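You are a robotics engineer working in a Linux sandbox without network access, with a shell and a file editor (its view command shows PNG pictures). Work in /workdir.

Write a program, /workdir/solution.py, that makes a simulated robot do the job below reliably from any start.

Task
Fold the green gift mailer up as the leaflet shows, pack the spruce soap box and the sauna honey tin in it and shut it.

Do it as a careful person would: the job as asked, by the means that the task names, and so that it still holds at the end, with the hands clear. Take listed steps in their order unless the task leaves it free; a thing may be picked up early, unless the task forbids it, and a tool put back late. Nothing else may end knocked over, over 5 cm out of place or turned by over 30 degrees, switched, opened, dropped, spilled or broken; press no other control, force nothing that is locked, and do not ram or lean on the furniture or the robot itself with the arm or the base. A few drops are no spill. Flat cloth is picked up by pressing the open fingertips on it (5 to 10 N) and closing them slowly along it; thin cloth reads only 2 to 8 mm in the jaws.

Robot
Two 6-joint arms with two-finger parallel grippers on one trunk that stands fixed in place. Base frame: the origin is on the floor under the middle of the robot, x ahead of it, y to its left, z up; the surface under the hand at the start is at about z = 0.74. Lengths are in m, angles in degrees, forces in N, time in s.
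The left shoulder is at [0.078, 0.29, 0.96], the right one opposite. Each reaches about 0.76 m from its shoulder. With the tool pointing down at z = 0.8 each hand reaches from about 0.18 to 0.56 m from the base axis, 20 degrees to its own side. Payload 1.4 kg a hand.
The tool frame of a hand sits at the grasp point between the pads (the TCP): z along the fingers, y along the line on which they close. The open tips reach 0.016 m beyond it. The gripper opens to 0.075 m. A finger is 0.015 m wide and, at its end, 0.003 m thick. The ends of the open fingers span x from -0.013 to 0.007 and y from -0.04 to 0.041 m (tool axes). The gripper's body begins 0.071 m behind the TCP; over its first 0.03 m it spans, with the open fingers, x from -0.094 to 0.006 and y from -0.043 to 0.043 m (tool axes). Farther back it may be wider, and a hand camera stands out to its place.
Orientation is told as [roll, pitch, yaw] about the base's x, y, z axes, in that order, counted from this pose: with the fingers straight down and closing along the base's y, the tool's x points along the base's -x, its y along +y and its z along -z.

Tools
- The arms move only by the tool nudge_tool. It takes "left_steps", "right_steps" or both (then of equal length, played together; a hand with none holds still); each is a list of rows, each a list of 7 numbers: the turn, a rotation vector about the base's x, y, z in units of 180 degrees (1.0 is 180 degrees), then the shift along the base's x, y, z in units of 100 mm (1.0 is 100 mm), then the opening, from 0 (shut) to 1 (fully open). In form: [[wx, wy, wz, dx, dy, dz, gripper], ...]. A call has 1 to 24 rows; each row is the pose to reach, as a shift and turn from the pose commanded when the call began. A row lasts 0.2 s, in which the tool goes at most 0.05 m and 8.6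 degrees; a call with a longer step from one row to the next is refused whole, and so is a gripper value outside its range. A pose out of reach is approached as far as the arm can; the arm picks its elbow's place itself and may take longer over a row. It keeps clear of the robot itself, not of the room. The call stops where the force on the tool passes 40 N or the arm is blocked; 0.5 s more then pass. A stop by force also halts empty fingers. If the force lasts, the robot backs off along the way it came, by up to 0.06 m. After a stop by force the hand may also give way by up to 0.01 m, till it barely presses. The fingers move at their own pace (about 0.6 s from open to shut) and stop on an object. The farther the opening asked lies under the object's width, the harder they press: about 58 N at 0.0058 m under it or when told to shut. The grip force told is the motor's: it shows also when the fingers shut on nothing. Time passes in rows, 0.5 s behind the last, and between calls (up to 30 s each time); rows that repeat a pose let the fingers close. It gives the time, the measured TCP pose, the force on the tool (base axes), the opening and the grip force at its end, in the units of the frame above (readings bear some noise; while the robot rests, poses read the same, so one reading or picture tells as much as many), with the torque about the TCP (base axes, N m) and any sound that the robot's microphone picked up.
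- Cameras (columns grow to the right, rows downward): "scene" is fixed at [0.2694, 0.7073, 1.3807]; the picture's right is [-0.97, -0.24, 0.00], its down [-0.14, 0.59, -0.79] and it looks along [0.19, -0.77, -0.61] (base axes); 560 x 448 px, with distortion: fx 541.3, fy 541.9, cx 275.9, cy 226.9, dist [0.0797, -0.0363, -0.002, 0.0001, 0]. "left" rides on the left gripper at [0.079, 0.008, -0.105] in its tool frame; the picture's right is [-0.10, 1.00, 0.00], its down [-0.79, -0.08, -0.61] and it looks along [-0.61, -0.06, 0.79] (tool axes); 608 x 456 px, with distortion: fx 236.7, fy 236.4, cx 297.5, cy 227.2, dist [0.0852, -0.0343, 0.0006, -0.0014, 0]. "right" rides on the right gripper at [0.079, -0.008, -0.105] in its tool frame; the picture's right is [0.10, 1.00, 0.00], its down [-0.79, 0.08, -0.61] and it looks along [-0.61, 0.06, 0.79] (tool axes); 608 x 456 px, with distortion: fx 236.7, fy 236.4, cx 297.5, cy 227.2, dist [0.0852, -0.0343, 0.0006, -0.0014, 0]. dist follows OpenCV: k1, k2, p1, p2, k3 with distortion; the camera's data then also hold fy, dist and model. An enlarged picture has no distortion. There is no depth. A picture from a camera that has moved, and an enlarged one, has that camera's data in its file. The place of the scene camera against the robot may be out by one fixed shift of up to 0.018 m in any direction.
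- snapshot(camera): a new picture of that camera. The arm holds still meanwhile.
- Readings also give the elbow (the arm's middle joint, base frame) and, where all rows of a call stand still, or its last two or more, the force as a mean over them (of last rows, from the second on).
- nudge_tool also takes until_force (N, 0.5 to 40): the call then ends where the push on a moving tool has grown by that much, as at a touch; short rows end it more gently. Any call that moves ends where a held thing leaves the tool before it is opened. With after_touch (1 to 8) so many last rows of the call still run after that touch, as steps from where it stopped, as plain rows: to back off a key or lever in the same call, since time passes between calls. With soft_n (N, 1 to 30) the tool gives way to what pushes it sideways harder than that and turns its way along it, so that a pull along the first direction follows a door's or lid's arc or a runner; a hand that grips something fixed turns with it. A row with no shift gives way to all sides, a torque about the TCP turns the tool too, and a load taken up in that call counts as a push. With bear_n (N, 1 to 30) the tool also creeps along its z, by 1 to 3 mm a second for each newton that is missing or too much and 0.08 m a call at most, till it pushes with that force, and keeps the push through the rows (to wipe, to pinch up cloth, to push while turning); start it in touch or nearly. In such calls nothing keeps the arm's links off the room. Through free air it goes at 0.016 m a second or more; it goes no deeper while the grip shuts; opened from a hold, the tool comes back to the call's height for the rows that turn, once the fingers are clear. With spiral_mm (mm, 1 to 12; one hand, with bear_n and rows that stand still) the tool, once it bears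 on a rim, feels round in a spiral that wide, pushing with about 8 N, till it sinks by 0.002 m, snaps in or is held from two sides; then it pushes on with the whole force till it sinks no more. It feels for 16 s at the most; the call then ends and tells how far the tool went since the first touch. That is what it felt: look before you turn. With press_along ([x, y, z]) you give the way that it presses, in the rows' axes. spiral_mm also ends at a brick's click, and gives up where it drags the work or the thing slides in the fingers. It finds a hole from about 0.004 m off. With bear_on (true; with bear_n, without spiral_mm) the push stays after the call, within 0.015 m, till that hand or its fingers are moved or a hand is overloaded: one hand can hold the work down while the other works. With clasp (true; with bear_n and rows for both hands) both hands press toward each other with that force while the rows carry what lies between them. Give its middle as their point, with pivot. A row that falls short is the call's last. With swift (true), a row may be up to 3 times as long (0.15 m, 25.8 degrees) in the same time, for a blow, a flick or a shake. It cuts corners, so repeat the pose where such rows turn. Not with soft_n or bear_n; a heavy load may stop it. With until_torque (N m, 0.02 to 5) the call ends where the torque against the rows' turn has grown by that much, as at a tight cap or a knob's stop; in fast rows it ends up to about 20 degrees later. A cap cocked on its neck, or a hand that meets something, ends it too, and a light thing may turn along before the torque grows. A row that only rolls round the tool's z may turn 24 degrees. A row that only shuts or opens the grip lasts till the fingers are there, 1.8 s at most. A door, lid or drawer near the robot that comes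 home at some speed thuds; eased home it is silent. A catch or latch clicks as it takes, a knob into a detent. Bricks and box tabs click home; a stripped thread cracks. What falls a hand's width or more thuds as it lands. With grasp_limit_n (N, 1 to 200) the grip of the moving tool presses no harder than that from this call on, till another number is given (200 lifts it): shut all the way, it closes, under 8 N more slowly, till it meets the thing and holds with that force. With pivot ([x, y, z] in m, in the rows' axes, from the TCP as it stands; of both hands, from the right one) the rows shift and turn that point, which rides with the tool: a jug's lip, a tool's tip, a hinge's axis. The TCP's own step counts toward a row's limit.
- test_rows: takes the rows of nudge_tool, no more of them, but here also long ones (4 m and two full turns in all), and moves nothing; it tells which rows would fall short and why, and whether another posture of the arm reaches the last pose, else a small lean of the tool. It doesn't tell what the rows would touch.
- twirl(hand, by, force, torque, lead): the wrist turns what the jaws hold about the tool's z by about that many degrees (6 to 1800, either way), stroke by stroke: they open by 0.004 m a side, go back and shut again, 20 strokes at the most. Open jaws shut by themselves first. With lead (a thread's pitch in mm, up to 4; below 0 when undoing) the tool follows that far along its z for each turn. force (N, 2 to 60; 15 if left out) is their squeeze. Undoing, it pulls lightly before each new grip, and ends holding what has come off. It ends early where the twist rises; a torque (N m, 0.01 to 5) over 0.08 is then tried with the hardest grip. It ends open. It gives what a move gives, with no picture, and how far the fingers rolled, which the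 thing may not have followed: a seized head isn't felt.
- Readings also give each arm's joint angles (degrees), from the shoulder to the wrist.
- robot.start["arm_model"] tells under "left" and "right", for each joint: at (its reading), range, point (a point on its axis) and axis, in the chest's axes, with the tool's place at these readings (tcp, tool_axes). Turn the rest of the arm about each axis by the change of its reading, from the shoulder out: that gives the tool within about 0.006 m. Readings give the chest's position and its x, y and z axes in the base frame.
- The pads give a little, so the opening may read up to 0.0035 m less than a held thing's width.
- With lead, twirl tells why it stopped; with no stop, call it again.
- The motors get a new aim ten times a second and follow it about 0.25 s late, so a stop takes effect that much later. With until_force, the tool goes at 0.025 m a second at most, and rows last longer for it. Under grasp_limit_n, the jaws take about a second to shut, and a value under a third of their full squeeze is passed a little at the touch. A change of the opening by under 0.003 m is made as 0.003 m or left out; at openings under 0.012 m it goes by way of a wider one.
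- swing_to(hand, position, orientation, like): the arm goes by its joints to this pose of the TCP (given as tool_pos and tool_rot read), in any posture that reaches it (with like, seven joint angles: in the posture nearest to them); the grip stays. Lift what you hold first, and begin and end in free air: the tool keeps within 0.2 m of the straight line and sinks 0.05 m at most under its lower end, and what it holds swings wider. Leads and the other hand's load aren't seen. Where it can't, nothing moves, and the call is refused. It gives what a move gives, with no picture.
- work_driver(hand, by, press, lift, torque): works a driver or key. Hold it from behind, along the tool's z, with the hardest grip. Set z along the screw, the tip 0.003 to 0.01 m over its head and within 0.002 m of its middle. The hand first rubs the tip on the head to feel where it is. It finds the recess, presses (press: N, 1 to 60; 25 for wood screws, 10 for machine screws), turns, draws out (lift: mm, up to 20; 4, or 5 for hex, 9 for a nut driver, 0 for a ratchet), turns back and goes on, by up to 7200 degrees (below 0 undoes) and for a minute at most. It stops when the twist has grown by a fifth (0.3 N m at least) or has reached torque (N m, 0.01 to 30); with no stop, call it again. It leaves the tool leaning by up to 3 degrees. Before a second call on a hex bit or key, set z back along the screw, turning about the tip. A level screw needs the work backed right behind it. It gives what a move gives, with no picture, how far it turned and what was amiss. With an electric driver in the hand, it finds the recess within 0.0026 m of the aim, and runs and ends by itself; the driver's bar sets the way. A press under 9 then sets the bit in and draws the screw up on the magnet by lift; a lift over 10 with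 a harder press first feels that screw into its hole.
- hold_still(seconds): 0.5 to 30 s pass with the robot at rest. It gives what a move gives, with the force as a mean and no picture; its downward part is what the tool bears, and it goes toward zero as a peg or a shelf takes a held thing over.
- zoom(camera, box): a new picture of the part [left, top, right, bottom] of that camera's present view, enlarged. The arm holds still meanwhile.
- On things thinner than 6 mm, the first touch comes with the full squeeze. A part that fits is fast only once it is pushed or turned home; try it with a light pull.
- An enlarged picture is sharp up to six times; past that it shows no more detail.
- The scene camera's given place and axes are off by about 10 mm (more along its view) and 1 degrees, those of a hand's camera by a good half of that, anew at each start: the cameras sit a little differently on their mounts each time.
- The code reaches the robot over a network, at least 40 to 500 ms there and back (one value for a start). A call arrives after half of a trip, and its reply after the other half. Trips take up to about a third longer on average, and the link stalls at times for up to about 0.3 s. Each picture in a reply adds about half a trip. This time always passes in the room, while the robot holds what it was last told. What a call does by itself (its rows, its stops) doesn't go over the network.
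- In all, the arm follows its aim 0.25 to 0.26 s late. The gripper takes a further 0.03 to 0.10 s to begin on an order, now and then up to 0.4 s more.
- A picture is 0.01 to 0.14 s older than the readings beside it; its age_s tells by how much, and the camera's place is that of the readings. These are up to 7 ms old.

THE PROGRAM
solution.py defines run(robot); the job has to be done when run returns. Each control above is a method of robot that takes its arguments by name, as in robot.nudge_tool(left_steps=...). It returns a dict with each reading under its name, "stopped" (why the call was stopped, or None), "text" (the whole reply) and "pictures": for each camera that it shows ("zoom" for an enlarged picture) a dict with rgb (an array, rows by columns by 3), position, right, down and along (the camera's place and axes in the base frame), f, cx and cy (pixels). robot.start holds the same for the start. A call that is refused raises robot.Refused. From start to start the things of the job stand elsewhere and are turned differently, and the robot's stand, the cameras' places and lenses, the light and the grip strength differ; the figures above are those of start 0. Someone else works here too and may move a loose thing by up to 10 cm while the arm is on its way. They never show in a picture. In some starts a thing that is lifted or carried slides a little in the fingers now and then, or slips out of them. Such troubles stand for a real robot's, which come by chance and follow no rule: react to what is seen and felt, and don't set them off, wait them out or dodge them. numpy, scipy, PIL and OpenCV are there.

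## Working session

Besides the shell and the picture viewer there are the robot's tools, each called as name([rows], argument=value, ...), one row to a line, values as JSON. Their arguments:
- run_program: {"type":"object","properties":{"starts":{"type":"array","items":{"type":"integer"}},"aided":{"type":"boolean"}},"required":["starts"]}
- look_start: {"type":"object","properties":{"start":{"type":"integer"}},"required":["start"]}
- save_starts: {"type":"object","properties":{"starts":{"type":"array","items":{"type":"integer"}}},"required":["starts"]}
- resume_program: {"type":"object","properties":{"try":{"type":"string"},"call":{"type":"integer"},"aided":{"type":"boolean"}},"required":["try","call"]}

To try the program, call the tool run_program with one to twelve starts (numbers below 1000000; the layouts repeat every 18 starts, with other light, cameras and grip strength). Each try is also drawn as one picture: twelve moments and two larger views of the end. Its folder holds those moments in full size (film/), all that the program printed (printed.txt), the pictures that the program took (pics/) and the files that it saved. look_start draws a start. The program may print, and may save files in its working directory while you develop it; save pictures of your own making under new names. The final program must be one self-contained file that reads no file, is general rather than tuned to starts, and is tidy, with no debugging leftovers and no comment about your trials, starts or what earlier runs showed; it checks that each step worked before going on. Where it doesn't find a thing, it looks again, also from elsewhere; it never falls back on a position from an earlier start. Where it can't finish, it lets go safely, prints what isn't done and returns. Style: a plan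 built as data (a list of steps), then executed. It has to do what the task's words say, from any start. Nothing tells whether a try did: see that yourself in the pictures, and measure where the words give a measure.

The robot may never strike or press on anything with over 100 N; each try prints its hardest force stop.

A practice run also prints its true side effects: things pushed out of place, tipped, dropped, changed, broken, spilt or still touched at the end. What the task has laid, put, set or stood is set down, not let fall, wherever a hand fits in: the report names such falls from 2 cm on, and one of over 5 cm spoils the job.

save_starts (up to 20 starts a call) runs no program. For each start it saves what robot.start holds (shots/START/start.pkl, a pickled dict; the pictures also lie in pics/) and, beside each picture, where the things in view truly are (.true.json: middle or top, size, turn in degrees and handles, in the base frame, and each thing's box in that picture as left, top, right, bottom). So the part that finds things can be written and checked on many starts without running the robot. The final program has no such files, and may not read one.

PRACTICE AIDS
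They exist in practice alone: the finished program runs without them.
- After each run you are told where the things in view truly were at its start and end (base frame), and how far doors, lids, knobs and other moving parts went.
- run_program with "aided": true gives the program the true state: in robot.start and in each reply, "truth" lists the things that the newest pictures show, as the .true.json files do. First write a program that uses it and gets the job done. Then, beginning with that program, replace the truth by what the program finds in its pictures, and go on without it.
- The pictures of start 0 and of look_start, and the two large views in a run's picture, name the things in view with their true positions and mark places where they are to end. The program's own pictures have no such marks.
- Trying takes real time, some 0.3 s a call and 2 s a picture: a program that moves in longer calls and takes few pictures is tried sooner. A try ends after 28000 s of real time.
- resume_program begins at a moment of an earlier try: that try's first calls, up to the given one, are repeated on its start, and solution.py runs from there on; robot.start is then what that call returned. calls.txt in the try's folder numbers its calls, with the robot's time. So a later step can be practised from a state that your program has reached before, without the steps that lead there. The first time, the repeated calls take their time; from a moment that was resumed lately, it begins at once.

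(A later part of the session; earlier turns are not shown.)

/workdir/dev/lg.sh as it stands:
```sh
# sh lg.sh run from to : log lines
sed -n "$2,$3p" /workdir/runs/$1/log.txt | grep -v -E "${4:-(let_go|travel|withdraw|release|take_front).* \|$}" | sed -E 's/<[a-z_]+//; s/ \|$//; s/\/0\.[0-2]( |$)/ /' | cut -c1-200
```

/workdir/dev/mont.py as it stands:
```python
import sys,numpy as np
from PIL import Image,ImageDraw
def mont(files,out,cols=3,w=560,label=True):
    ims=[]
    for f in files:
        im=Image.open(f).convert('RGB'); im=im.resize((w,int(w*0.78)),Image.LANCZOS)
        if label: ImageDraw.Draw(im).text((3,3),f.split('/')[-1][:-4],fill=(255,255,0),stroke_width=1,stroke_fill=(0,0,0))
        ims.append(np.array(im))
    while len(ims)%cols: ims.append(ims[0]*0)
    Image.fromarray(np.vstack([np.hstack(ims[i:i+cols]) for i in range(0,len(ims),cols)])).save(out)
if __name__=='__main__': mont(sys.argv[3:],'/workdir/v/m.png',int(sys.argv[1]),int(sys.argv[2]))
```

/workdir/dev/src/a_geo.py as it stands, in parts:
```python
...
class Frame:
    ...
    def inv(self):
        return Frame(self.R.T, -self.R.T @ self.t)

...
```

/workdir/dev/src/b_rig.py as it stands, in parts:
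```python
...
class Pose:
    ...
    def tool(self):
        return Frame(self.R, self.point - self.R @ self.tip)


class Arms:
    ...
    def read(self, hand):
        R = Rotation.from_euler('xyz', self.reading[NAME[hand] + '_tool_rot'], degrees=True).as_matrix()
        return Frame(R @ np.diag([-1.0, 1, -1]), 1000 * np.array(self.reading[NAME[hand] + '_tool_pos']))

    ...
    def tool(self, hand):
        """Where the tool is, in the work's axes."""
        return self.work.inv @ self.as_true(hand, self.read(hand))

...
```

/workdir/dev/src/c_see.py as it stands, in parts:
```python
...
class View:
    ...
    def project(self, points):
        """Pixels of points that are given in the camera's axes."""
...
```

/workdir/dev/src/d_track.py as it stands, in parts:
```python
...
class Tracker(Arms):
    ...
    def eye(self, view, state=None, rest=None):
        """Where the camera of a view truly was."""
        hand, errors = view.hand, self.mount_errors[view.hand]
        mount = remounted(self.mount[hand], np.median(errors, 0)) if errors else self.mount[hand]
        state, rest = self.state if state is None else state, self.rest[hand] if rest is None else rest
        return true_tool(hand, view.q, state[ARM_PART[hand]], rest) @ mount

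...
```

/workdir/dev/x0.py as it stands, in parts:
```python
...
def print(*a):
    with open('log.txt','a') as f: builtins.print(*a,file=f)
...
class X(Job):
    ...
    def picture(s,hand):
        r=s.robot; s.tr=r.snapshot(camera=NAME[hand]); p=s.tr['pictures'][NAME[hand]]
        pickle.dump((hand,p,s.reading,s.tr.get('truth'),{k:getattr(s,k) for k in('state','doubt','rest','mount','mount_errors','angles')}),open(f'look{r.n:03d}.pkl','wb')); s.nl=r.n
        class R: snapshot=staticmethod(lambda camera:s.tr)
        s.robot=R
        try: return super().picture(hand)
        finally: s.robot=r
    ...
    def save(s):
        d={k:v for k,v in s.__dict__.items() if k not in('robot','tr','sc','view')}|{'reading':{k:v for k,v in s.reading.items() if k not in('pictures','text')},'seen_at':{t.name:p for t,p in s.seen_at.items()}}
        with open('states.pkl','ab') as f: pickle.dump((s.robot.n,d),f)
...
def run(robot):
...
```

```bash
cd /workdir/dev; sh lg.sh 077_start4 9 100 "(let_go|withdraw|release|travel).* \|$|pin|look l"; for s in 2 3 5 6 9 15; do echo "#$s"; grep -E "bench|drag.*M\(" ../runs/077_start$s/log.txt | awk '/bench/{n++} n<2' | sed -E 's/<[a-z_]+//; s/ g[0-9./]+//g' | cut -c1-150; done
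```

```text
== ckpt 0 call 8 t=6.7 find the mailer and the tray | 296,-153,0,28,0
bench 376,-175,-22 tray 372,173,78
16  look r 0.85 d2,-4,1 W281,-154,26
20 drag l 20,120,0 e-8,2,-6 F-8,1,4 g24 r 30,-122,5 e2,-4,-1 F2,2,12 g24/0.0 | M(346,-164,1,3,0)
21 drag l 27,114,0 e-12,0,-5 F-5,0,5 g24 r 29,-120,5 e4,-7,-1 F2,0,15 g24/0.1
22 drag l 22,117,2 e-5,3,-3 F7,-3,-1 g24 r 34,-119,10 e5,0,1 F2,1,-1 g24/0.0
   ! None ["row 2 (row 2: the arm can't take that pose from this posture; short by 0.021 m and 1.0 degrees)"]
27  look r 0.93 d-26,13,-2 W334,-167,0
37  look r 0.87 d-1,-2,2 W333,-166,1
42 drag l -26,120,2 e2,2,-3 F-6,1,6 g24 r 28,-120,5 e0,-2,-1 F3,1,15 g24/0.0 | M(362,-166,1,-4,0)
43 drag l -27,118,3 e4,3,-3 F3,-2,6 g24 r 28,-119,4 e0,-4,-1 F0,-1,13 g24/0.0
44 drag l -24,115,9 e3,-3,2 F4,-3,-1 g24 r 32,-117,9 e4,2,0 F2,1,-2 g24/0.1
49  look r 0.92 d-19,11,-1 W348,-170,-7
58  look r 0.85 d-1,1,1 W346,-170,-6
62 drag l -30,121,3 e-2,3,-2 F-8,-1,7 g24 r 27,-118,5 e-1,0,-1 F4,0,12 g24/0.1 | M(370,-166,1,-8,0)
63 drag l -30,120,3 e-4,6,-3 F-8,2,7 g24 r 28,-118,4 e-1,-1,-1 F1,-1,10 g24/0.0
64 drag l -31,121,7 e-2,2,-1 F5,-2,-1 g24 r 29,-118,8 e2,1,-1 F1,1,-2 g24/0.1
69  look r 0.92 d-14,7,-2 W355,-170,-10
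79  look r 0.88 d0,0,1 W353,-169,-10
83 drag l -32,121,4 e-4,3,-2 F-7,0,7 g24 r 29,-122,4 e1,-4,-1 F2,2,11 g24/0.1 | M(375,-167,1,-11,0)
84 drag l -31,120,3 e-9,7,-2 F-8,2,7 g24 r 28,-119,4 e2,-7,-1 F2,-1,11 g24/0.1
85 drag l -30,119,8 e1,-1,0 F6,-2,-1 g24 r 32,-118,10 e4,1,0 F0,1,-2 g24/0.1
90  look r 0.95 d-12,6,-1 W359,-171,-13
Trouble in the step "slide the blank there": the blank does not follow the hands.
105  look r 0.85 d0,1,1 W358,-171,-12
109 drag l -34,120,4 e-6,2,-2 F-8,0,8 g24 r 29,-120,4 e1,-2,-1 F2,1,12 g24/0.0 | M(380,-168,0,-13,0)
110 drag l -31,120,3 e-11,5,-2 F-9,1,9 g24 r 29,-119,4 e2,-4,-1 F2,2,12 g24/0.1
111 drag l -31,116,8 e0,-3,0 F4,-1,-2 g24 r 33,-115,10 e5,4,1 F-1,1,-3 g24/0.0
#2
bench 376,-155,-22 tray 420,194,132
21 drag l -27,120,3 e1,2,-3 F-5,0,4 r 40,-118,5 e12,0,0 F-3,-1,2 | M(346,-147,0,-12,0)
41 drag l -33,121,3 e-5,3,-2 F-9,1,7 r 32,-122,4 e4,-4,-1 F-2,1,9 | M(359,-151,0,-17,0)
#3
bench 376,-165,-24 tray 414,176,54
20 drag l -30,119,2 e-2,1,-3 F2,-7,9 r 172,-113,2 e-3,5,-3 F-3,-2,4 | M(344,-159,1,-30,0)
40 drag l -29,121,3 e-1,3,-2 F-6,1,8 r 21,-124,4 e-7,-6,-1 F-7,-1,11 | M(361,-160,0,-28,0)
41 drag l -27,121,3 e1,7,-2 F-2,0,10 r 25,-119,4 e-13,-9,-1 F-7,-4,11 | M(364,-160,0,-27,0)
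#5
bench 376,-105,-22 tray 417,278,120
20 drag l 19,119,4 e-9,1,-2 F-8,-1,9 r 36,-120,4 e8,-2,-1 F1,3,10 | M(347,-85,1,-7,0)
21 drag l 27,119,5 e-14,1,0 F-9,0,10 r 32,-119,5 e15,-4,-1 F4,1,8 | M(350,-85,0,-9,0)
40 drag l -43,122,4 e-15,4,-1 F-9,1,10 r 34,-117,4 e6,1,-1 F2,2,13 | M(357,-89,0,-13,0)
41 drag l -27,119,4 e-19,7,-1 F-8,2,11 r 31,-119,4 e11,1,-1 F4,1,12 | M(361,-93,0,-16,0)
#6
bench 376,-105,-22 tray 300,272,108
20 drag l 28,121,1 e0,3,-4 F-5,0,4 r 28,-122,4 e0,-4,-1 F-7,-2,9 | M(353,-93,1,-14,0)
40 drag l -32,122,3 e-4,4,-2 F-6,1,6 r 28,-121,5 e0,-3,-1 F-5,0,9 | M(373,-99,1,-19,0)
#9
bench 376,-165,-22 tray 513,113,168
20 drag l -25,120,3 e3,2,-2 F-5,-2,8 r 37,-114,6 e9,4,1 F4,-1,8 | M(377,-174,1,-12,0)
22 drag l -23,120,13 e3,0,4 F-5,2,0 r 30,-114,11 e1,1,0 F-1,-1,1 | M(374,-172,1,-14,0)
40 drag l -29,122,3 e-1,4,-2 F-6,-2,8 r 32,-118,4 e4,0,-1 F5,-3,11 | M(378,-165,0,-18,0)
#15
bench 376,-105,-22 tray 462,218,6
20 drag l -75,115,3 e10,-3,-2 F4,0,8 r 28,-116,5 e0,2,-1 F4,-3,7 | M(400,-112,0,-29,0)
21 drag l -87,118,4 e12,-4,-1 F5,0,6 r 26,-113,5 e-2,7,0 F2,1,6 | M(396,-107,1,-28,0)
40 drag l -16,116,4 e12,-2,-1 F6,0,9 r 29,-118,4 e1,0,-1 F1,-5,8 | M(390,-100,0,-25,0)
41 drag l -30,118,5 e15,-2,-1 F6,-2,10 r 26,-115,4 e0,2,-1 F4,-2,8 | M(385,-96,1,-23,0)
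```

```bash
cd /workdir/dev; sh lg.sh 077_start5 300 314; sh lg.sh 077_start9 340 385 "(let_go|withdraw|release).* \|$" | cut -c1-150; cat src/e_things.py
```

```text
317 pack l -8,32,14 e-2,1,2 F-2,1,6 g52/11.1 | TIN(400,-63,14,21,8)
318 pack l -7,31,12 e-1,0,1 F-5,3,3 g61 | TIN(400,-62,11,21,0)
319 pack l -36,28,114 e0,-3,-2 F0,0,-2 g61 
321  look l 0.88 d0,-6,-5 W413,-99,-11
323  find sauna  None 400,-62,21
325 travel r -12,-38,131 e0,2,1 F-3,-2,-1 g73 | M(406,-72,0,-1,0) SOAP(409,-110,11,-3,0) TIN(404,-41,11,29,0)
326  look r 0.84 d-11,-15,0 W420,-81,-4
329  look r 0.71 d-2,1,1 W422,-82,-3
331  find sauna  None 404,-41,29
Trouble in the step "pack the sauna honey tin": the sauna honey tin is not in the box.
361 fold_wing r 23,-98,112 e-4,-1,-1 F-3,1,0 g52 | rw=93
== ckpt 18 call 362 t=515.2 fold the right wing of the lid | B=91 F=90 lbe=90 lfe=90 li=100 lo=90 lt=80 L=1 rbe=90 rfe=89 ri=100 ro=90 rt=80 rw=93 403
365 travel l -20,179,134 e0,-1,-1 F-5,1,-1 g70 
366 travel r -62,-73,78 e-7,-1,-2 F-1,-1,0 g41 
367  look r 0.86 d1,-1,1 W404,-106,-13 B=90/90
369 take_front r -68,-36,32 e-13,-4,-3 F0,0,2 g41 
370 take_front r -61,-32,34 e-6,0,-1 F2,-1,3 g2/54.2 | M(398,-101,0,-12,0)
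371 hold_front r -63,-34,29 e-8,-2,-5 F-1,-4,28 g2/54.5
   ! None ["row 9 (row 9: the arm can't take that pose from this posture; short by 0.009 m and 3.0 degrees)"]
372 travel l 86,152,118 e4,-6,5 F0,0,0 g51 
Trouble in the step "fold the left wing of the lid": the left hand does not get to the mailer.
   ! None ["row 2 (row 2: the arm can't take that pose from this posture; short by 0.01 m and 2.0 degrees)"]
379 travel r -64,-74,79 e-9,-2,0 F0,1,1 g40 
380  look r 0.88 d6,-1,0 W401,-105,-14 B=90/90
382 take_front r -66,-36,33 e-11,-4,-2 F0,-1,1 g40 
383 take_front r -59,-31,35 e-4,1,0 F3,-1,4 g2/54.1 | M(395,-101,0,-12,0) TIN(397,-68,11,-101,0)
384 hold_front r -59,-34,32 e-4,-2,-3 F-1,-2,24 g2/54.0
   ! None ['row 2 (row 2: joint 4 at its end (1 is at the shoulder); short by 0.008 m and 5.0 degrees)']
385 travel l 88,153,127 e6,-5,2 F2,-1,0 g52 
   ! None ["row 2 (row 2: the arm can't take that pose from this posture; short by 0.007 m and 4.0 degrees)"]
386 travel l 81,161,130 e-1,3,17 F-2,1,1 g52 
Trouble in the step "fold the left wing of the lid": the left hand does not get to the mailer.
   ! None ['row 2 (row 2: joint 4 at its end (1 is at the shoulder); short by 0.003 m and 1.0 degrees)']
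393 travel r -64,-75,78 e-9,-3,-2 F0,-1,1 g40 
394  look r 0.91 d4,1,-1 W397,-105,-13 B=90/90
396 take_front r -66,-36,32 e-11,-4,-3 F0,-2,1 g40 
397 take_front r -59,-33,33 e-4,-1,-2 F1,1,6 g2/53.8 | M(390,-99,0,-12,0) SOAP(385,-132,11,-11,0)
398 hold_front r -61,-35,29 e-6,-3,-4 F-3,-6,24 g2/54.2
399 travel l 83,157,116 e1,-2,-9 F-2,0,0 g52 
400 travel l 88,155,113 e6,-4,0 F4,1,-1 g52 
401  look l 0.90 d8,-4,-1 W393,-102,-12 L=-0/-0
403 fold_wing l 83,107,112 e1,-6,-1 F2,0,-2 g52 
404 fold_wing l 38,89,117 e17,-5,4 F8,6,0 g52 | lw=16 L=8
405 fold_wing l 42,50,116 e8,-4,3 F-7,1,1 g52/0.7 | B=88 lw=146 L=-6
406 fold_wing l 54,43,115 e1,-4,2 F2,1,1 g7/23.1 | lw=172 L=2


# ---------------------------------------------------------------- the things to pack, and their tray
def tints(view):
    """How blue and how yellow each pixel is beside the table; the mailer counts as neither."""
    r, g, b = cv2.split(np.log(cv2.GaussianBlur(view.rgb, (0, 0), 0.8) + 6))
    blue, yellow = b - g, g - r - 0.9 * (b - g)
    wood = (view.bright > 110) & (r - g > 0.15)
    mailer = cv2.morphologyEx((view.greenness > 0.1).astype(np.uint8), cv2.MORPH_OPEN, np.ones((5, 5))) > 0
    return [np.where(mailer, -0.3, tint - (np.median(tint[wood]) if wood.sum() > 5000 else usual)).astype(np.float32)
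            for tint, usual in ((blue, -0.25), (yellow, -0.05))]


class Thing:
    """A flat thing, round if it has no length, that is told by its outline in one of the tints."""

    def __init__(self, name, length, width, height, tint, span, contrast):
        self.name, self.width, self.height, self.round = name, width, height, length is None
        self.tint, self.span, self.contrast = tint, span, contrast
        if self.round:
            self.outward = np.array([heading(a) for a in range(0, 360, 15)])
            self.rim = self.outward * width / 2
        else:
            self.outward = np.repeat([U, V, -U, -V], 6, 0)
            along = np.cross(UP, self.outward) * np.tile(np.linspace(-0.8, 0.8, 6), 4)[:, None]
            self.rim = (self.outward + along) * vec(length, width, 0) / 2

    def shade(self, view):
        return np.clip(tints(view)[self.tint], *self.span)

    def spot(self, views, near=None):
        """Roughly where its top lies in (view, camera) pairs, or None."""
        cell, margin, top = 3.0, 50, TABLE + 3 + self.height
        x0, x1, y0, y1 = (180, 700, -400, 480) if near is None else np.repeat(near[:2], 2) + (-120, 120, -120, 120)
        x, y = np.mgrid[x0 - margin * cell:x1 + margin * cell:cell, y0 - margin * cell:y1 + margin * cell:cell]
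        total, count = np.zeros(x.shape), np.zeros(x.shape)
        for view, eye in views:
            points = eye.inv(np.dstack([x, y, np.full(x.shape, top)]))
            lit = np.where((view.bright > 50) | (view.greenness > 0.1), self.shade(view), np.nan)
            values = sample(lit, view.project(points))
            weight = np.isfinite(values) * (points[..., 2] > 50) * (300 / np.linalg.norm(points, axis=2)) ** 2
            total, count = total + np.nan_to_num(values) * weight, count + weight
        total, count = (cv2.GaussianBlur(a, (0, 0), 0.8) for a in (total, count))
        plan = np.where(count > 0.05, total / np.maximum(count, 0.05), np.nan).astype(np.float32)

        def shifted(by):
            i, j = np.round(by[:2] / cell).astype(int) + margin
            return plan[i:i + len(x) - 2 * margin, j:j + x.shape[1] - 2 * margin]

        best, place = self.contrast, None
        for yaw in range(0, 1 if self.round else 180, 6):
            R = turn(UP, yaw)
            steps = np.nan_to_num([shifted(R @ (p - 6 * n)) - shifted(R @ (p + 10 * n))
                                   for p, n in zip(self.rim, self.outward)])
            score = np.sort(steps, 0)[3:12].mean(0)
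            i, j = np.add(np.unravel_index(score.argmax(), score.shape), margin)
            if score.max() > best:
                best, place = score.max(), on_table(x[i, j], y[i, j], yaw, top)
        return place

    def fit(self, view, eye, place):
        """Fits its outline in one view, beginning at a place of its top. Gives that place, or None."""
        shade, first, top = self.shade(view), vec(*place.t[:2], place.yaw), place.t[2]
        x = first.copy()
        for reach in (14, 8, 4):
            seen = eye.inv @ on_table(*x, top)
            facing = np.sum(seen(self.rim) * (self.outward @ seen.R.T), 1) < 0
            rim = self.rim - np.outer(facing, UP) * self.height * (1 if self.round else 0.5)
            pixels = view.project(seen(rim))
            way = view.project(seen(rim + np.cross(UP, self.outward))) - pixels
            normals = way[:, ::-1] * (-1, 1) / np.linalg.norm(way, axis=1, keepdims=True)
            offsets = np.arange(-reach - 2, reach + 2.1, 0.5)
            lines = sample(shade, pixels[:, None] + normals[:, None] * offsets[:, None])
            drop = np.nan_to_num(lines[:, :-8] + lines[:, 2:-6] - lines[:, 6:-2] - lines[:, 8:]) / 2
            found = drop.max(1) > self.contrast
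            edges = pixels + normals * offsets[4:-4][drop.argmax(1)][:, None]

            def misses(x):
                off = np.sum((view.project((eye.inv @ on_table(*x, top))(rim)) - edges) * normals, 1)
                return np.r_[np.where(facing, off / 3, off)[found], (x - first) / (30, 30, 20)]

            x = least_squares(misses, x, loss='soft_l1').x
        return on_table(*x, top) if np.sum(np.abs(misses(x)[:-3]) < 2.5) > len(rim) / 2 else None


SOAP = Thing('spruce soap box', 80, 50, 19, 0, (-0.15, 0.25), 0.06)
TIN = Thing('sauna honey tin', None, 54, 18, 1, (0.1, 0.6), 0.08)
TRAY = Thing('tray', 220, 130, 6, 1, (0.0, 0.16), 0.03)
```

```bash
cd /workdir/dev; cat > lk.py <<'E'
import sys,pickle,os,subprocess
from PIL import Image
fs=[]
for a in sys.argv[3:]:
    r,n=a.split(':'); f=f'/workdir/v/{r}_{n}.png'
    if n[0] in 'ste': fs.append(f'/workdir/runs/{r}/{n}'+('.jpg' if n[0]=='s' else '.png')); continue
    Image.fromarray(pickle.load(open(f'/workdir/runs/{r}/look{int(n):03d}.pkl','rb'))[1]['rgb']).save(f); fs.append(f)
subprocess.run(['python3','mont.py',*sys.argv[1:3],*fs])
E
grep -h " find" ../runs/077_start{2,3,4,6,9,15}/log.txt | cut -c1-50 | paste - - - - | cut -c1-200; python3 lk.py 3 520 077_start5:323 077_start5:331 077_start5:326 077_start3:413 077_start5:s327 077_start5:321
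```

```text
== ckpt 0 call 8 t=9.3 find the mailer and the tra	292  find spruce 446,159,45 436,164,46 |	294  find spruce 444,157,45 436,164,46 |	308  find spruce None 382,-130,-10 |
316  find spruce 403,-105,-2 394,-100,-1 |	320  find sauna  386,229,19 374,233,36 |	322  find sauna  385,228,20 374,233,36 |	324  find sauna  379,230,21 374,233,36 |
338  find sauna  398,-38,-17 388,-32,45 |	== ckpt 0 call 8 t=7.3 find the mailer and the tra	306  find spruce 439,217,150 436,218,150 |	308  find spruce 440,217,149 436,218,150 |
322  find spruce 394,-135,-9 393,-130,171 |	325  find sauna  388,138,-12 383,141,140 |	327  find sauna  388,138,12 383,141,140 |	341  find sauna  399,-62,-15 397,-60,157 |
== ckpt 0 call 8 t=6.7 find the mailer and the tra	418  find spruce 357,131,-6 368,132,-5 |	420  find spruce 361,129,-7 368,132,-5 |	434  find spruce 392,-131,-15 412,-126,-6 |
437  find sauna  372,222,15 383,224,-15 |	439  find sauna  374,220,7 383,224,-15 |	453  find sauna  396,-63,1 411,-57,-11 |	== ckpt 0 call 8 t=5.4 find the mailer and the tra
291  find spruce 304,233,22 312,234,23 |	293  find spruce 303,232,22 312,234,23 |	307  find spruce 405,-141,177 407,-137,-11 |	310  find sauna  277,322,19 282,322,13 |
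312  find sauna  276,325,14 282,322,13 |	326  find sauna  None 411,-71,65 |	334  find sauna  409,-59,-2 415,-57,71 |	== ckpt 0 call 8 t=7.2 find the mailer and the tra
312  find spruce 477,117,80 473,122,-99 |	314  find spruce 477,118,80 473,122,-99 |	328  find spruce 386,-139,170 394,-135,-8 |	331  find sauna  566,98,22 563,101,-109 |
333  find sauna  566,99,-9 563,101,-109 |	347  find sauna  405,-72,0 404,-69,-101 |	== ckpt 0 call 8 t=5.2 find the mailer and the tra	333  find spruce 508,218,101 507,226,101 |
335  find spruce 508,224,101 507,226,101 |	349  find spruce 378,-133,-10 388,-120,170 |	352  find sauna  416,206,-18 415,214,91 |	354  find sauna  412,205,-20 415,214,91 |
368  find sauna  391,-63,8 395,-54,96 |			
```

View /workdir/v/m.png

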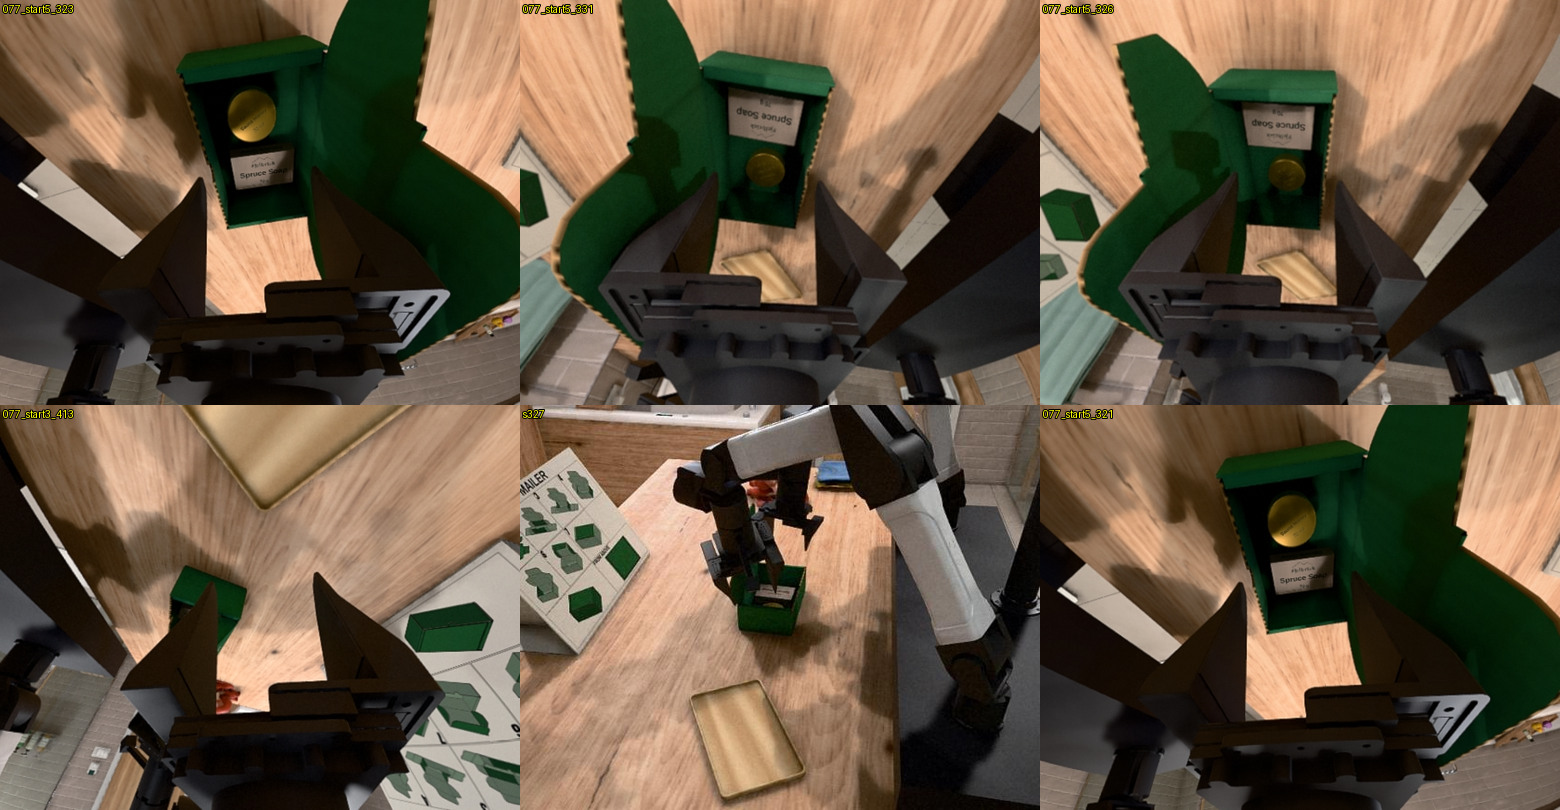

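```bash
cd /workdir/dev; cat > off.py <<'E'
import glob,pickle,re,sys,numpy as np,cv2
S={}; exec(''.join(open(f).read() for f in sorted(glob.glob('/workdir/dev/src/?_*.py')))+open('/workdir/dev/x0.py').read(),S)
def load(d,n):
    h,p,rd,tr,st=pickle.load(open(f'/workdir/runs/{d.split("/")[-1]}/look{int(n):03d}.pkl','rb'))
    b=object.__new__(S['Job']); b.__dict__=S['revive'](st); b.reading=rd; b.work=S['on_table'](*b.state[22:])
    class R: snapshot=staticmethod(lambda camera:{'pictures':{camera:p}})
    b.robot=R; b.view=b.picture(h); b.truth=tr; return b,h
E
cat > t1.py <<'E'
from off import *
for d in sorted(glob.glob('../runs/07[57]_*')):
    for m in re.finditer(r'(\d+)  find (\w+) +(\S+) (\d+),(-\d+)',open(d+'/log.txt').read()):
        b,h=load(d,m[1]); v=b.view
        if b.tool(h).t[2]<120 or abs(b.tool(h).t[1])>70: continue
        u,w=np.mgrid[-44:45:2,-70:71:2]; P=b.eye(v).inv(b.work(np.dstack([u,w,21+0*u])))
        r,g,bl=cv2.split(S['sample'](cv2.GaussianBlur(v.rgb,(0,0),1.5),v.project(P)))
        other=(r>0.85*g)&(r>25); y=bl/(g+3); o=[]
        for half in (w<-3,w>-3): k=other&half; o.append(f'{k.sum()*4:5d} y{np.percentile(y[k],[10,50,90]).round(2).tolist() if k.any() else ""} r{np.percentile(r[k],[10,50]).round().tolist() if k.any() else ""}')
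        print(d[-11:],m[1],m[2],*o)
E
python3 t1.py
```

```text
/075_start0 364 spruce  4416 y[0.56, 0.84, 0.85] r[45.0, 143.0]   144 y[0.33, 0.42, 0.46] r[26.0, 30.0]
/075_start0 383 sauna  4404 y[0.66, 0.84, 0.85] r[49.0, 149.0]  2472 y[0.06, 0.3, 0.54] r[41.0, 115.0]
/075_start1 290 spruce  4408 y[0.55, 0.8, 0.85] r[39.0, 83.0]     0 y r
/075_start1 309 sauna  4308 y[0.52, 0.81, 0.85] r[41.0, 89.0]  2348 y[0.11, 0.28, 0.49] r[66.0, 109.0]
075_start12 307 spruce  4644 y[0.56, 0.83, 0.88] r[46.0, 91.0]   260 y[0.3, 0.51, 0.56] r[27.0, 35.0]
075_start12 326 sauna  4600 y[0.54, 0.82, 0.88] r[44.0, 91.0]  2680 y[0.15, 0.39, 0.7] r[32.0, 136.0]
077_start15 349 spruce  4492 y[0.57, 0.86, 0.88] r[33.0, 107.0]    20 y[0.41, 0.47, 0.52] r[25.0, 26.0]
077_start15 368 sauna  4324 y[0.57, 0.87, 0.89] r[36.0, 117.0]  2272 y[0.1, 0.32, 0.58] r[52.0, 104.0]
/077_start2 308 spruce  4360 y[0.69, 0.87, 0.88] r[51.0, 156.0]   392 y[0.36, 0.59, 0.78] r[27.0, 46.0]
/077_start2 316 spruce  4404 y[0.83, 0.88, 0.89] r[87.0, 167.0]     0 y r
/077_start2 338 sauna  4708 y[0.8, 0.87, 0.88] r[71.0, 191.0]  2452 y[0.03, 0.05, 0.32] r[38.0, 60.0]
/077_start3 322 spruce  4304 y[0.64, 0.89, 0.91] r[39.0, 101.0]     0 y r
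/077_start3 341 sauna  4272 y[0.67, 0.89, 0.91] r[41.0, 105.0]  2260 y[0.07, 0.23, 0.47] r[53.0, 96.0]
/077_start4 434 spruce  4516 y[0.62, 0.88, 0.89] r[35.0, 102.0]     0 y r
/077_start4 453 sauna  4624 y[0.69, 0.88, 0.89] r[42.0, 122.0]  2464 y[0.11, 0.32, 0.56] r[54.0, 111.0]
/077_start5 300 spruce  4148 y[0.5, 0.84, 0.87] r[35.0, 96.0]     0 y r
/077_start5 323 sauna  4152 y[0.45, 0.85, 0.87] r[33.0, 100.0]  2220 y[0.01, 0.15, 0.4] r[42.0, 72.0]
/077_start5 331 sauna  4112 y[0.74, 0.84, 0.86] r[55.0, 111.0]  2244 y[0.02, 0.04, 0.12] r[32.0, 45.0]
/077_start6 307 spruce  4528 y[0.54, 0.86, 0.88] r[41.0, 113.0]     8 y[0.25, 0.26, 0.27] r[26.0, 26.0]
/077_start6 326 sauna  4504 y[0.72, 0.87, 0.87] r[44.0, 113.0]  2248 y[0.02, 0.06, 0.39] r[37.0, 45.0]
/077_start6 334 sauna  4304 y[0.82, 0.89, 0.9] r[63.0, 137.0]  2332 y[0.02, 0.06, 0.14] r[34.0, 50.0]
/077_start9 328 spruce  4408 y[0.56, 0.74, 0.85] r[38.0, 71.0]     4 y[0.36, 0.36, 0.36] r[25.0, 25.0]
/077_start9 347 sauna  4304 y[0.6, 0.79, 0.86] r[43.0, 81.0]  2480 y[0.16, 0.32, 0.59] r[58.0, 119.0]
```

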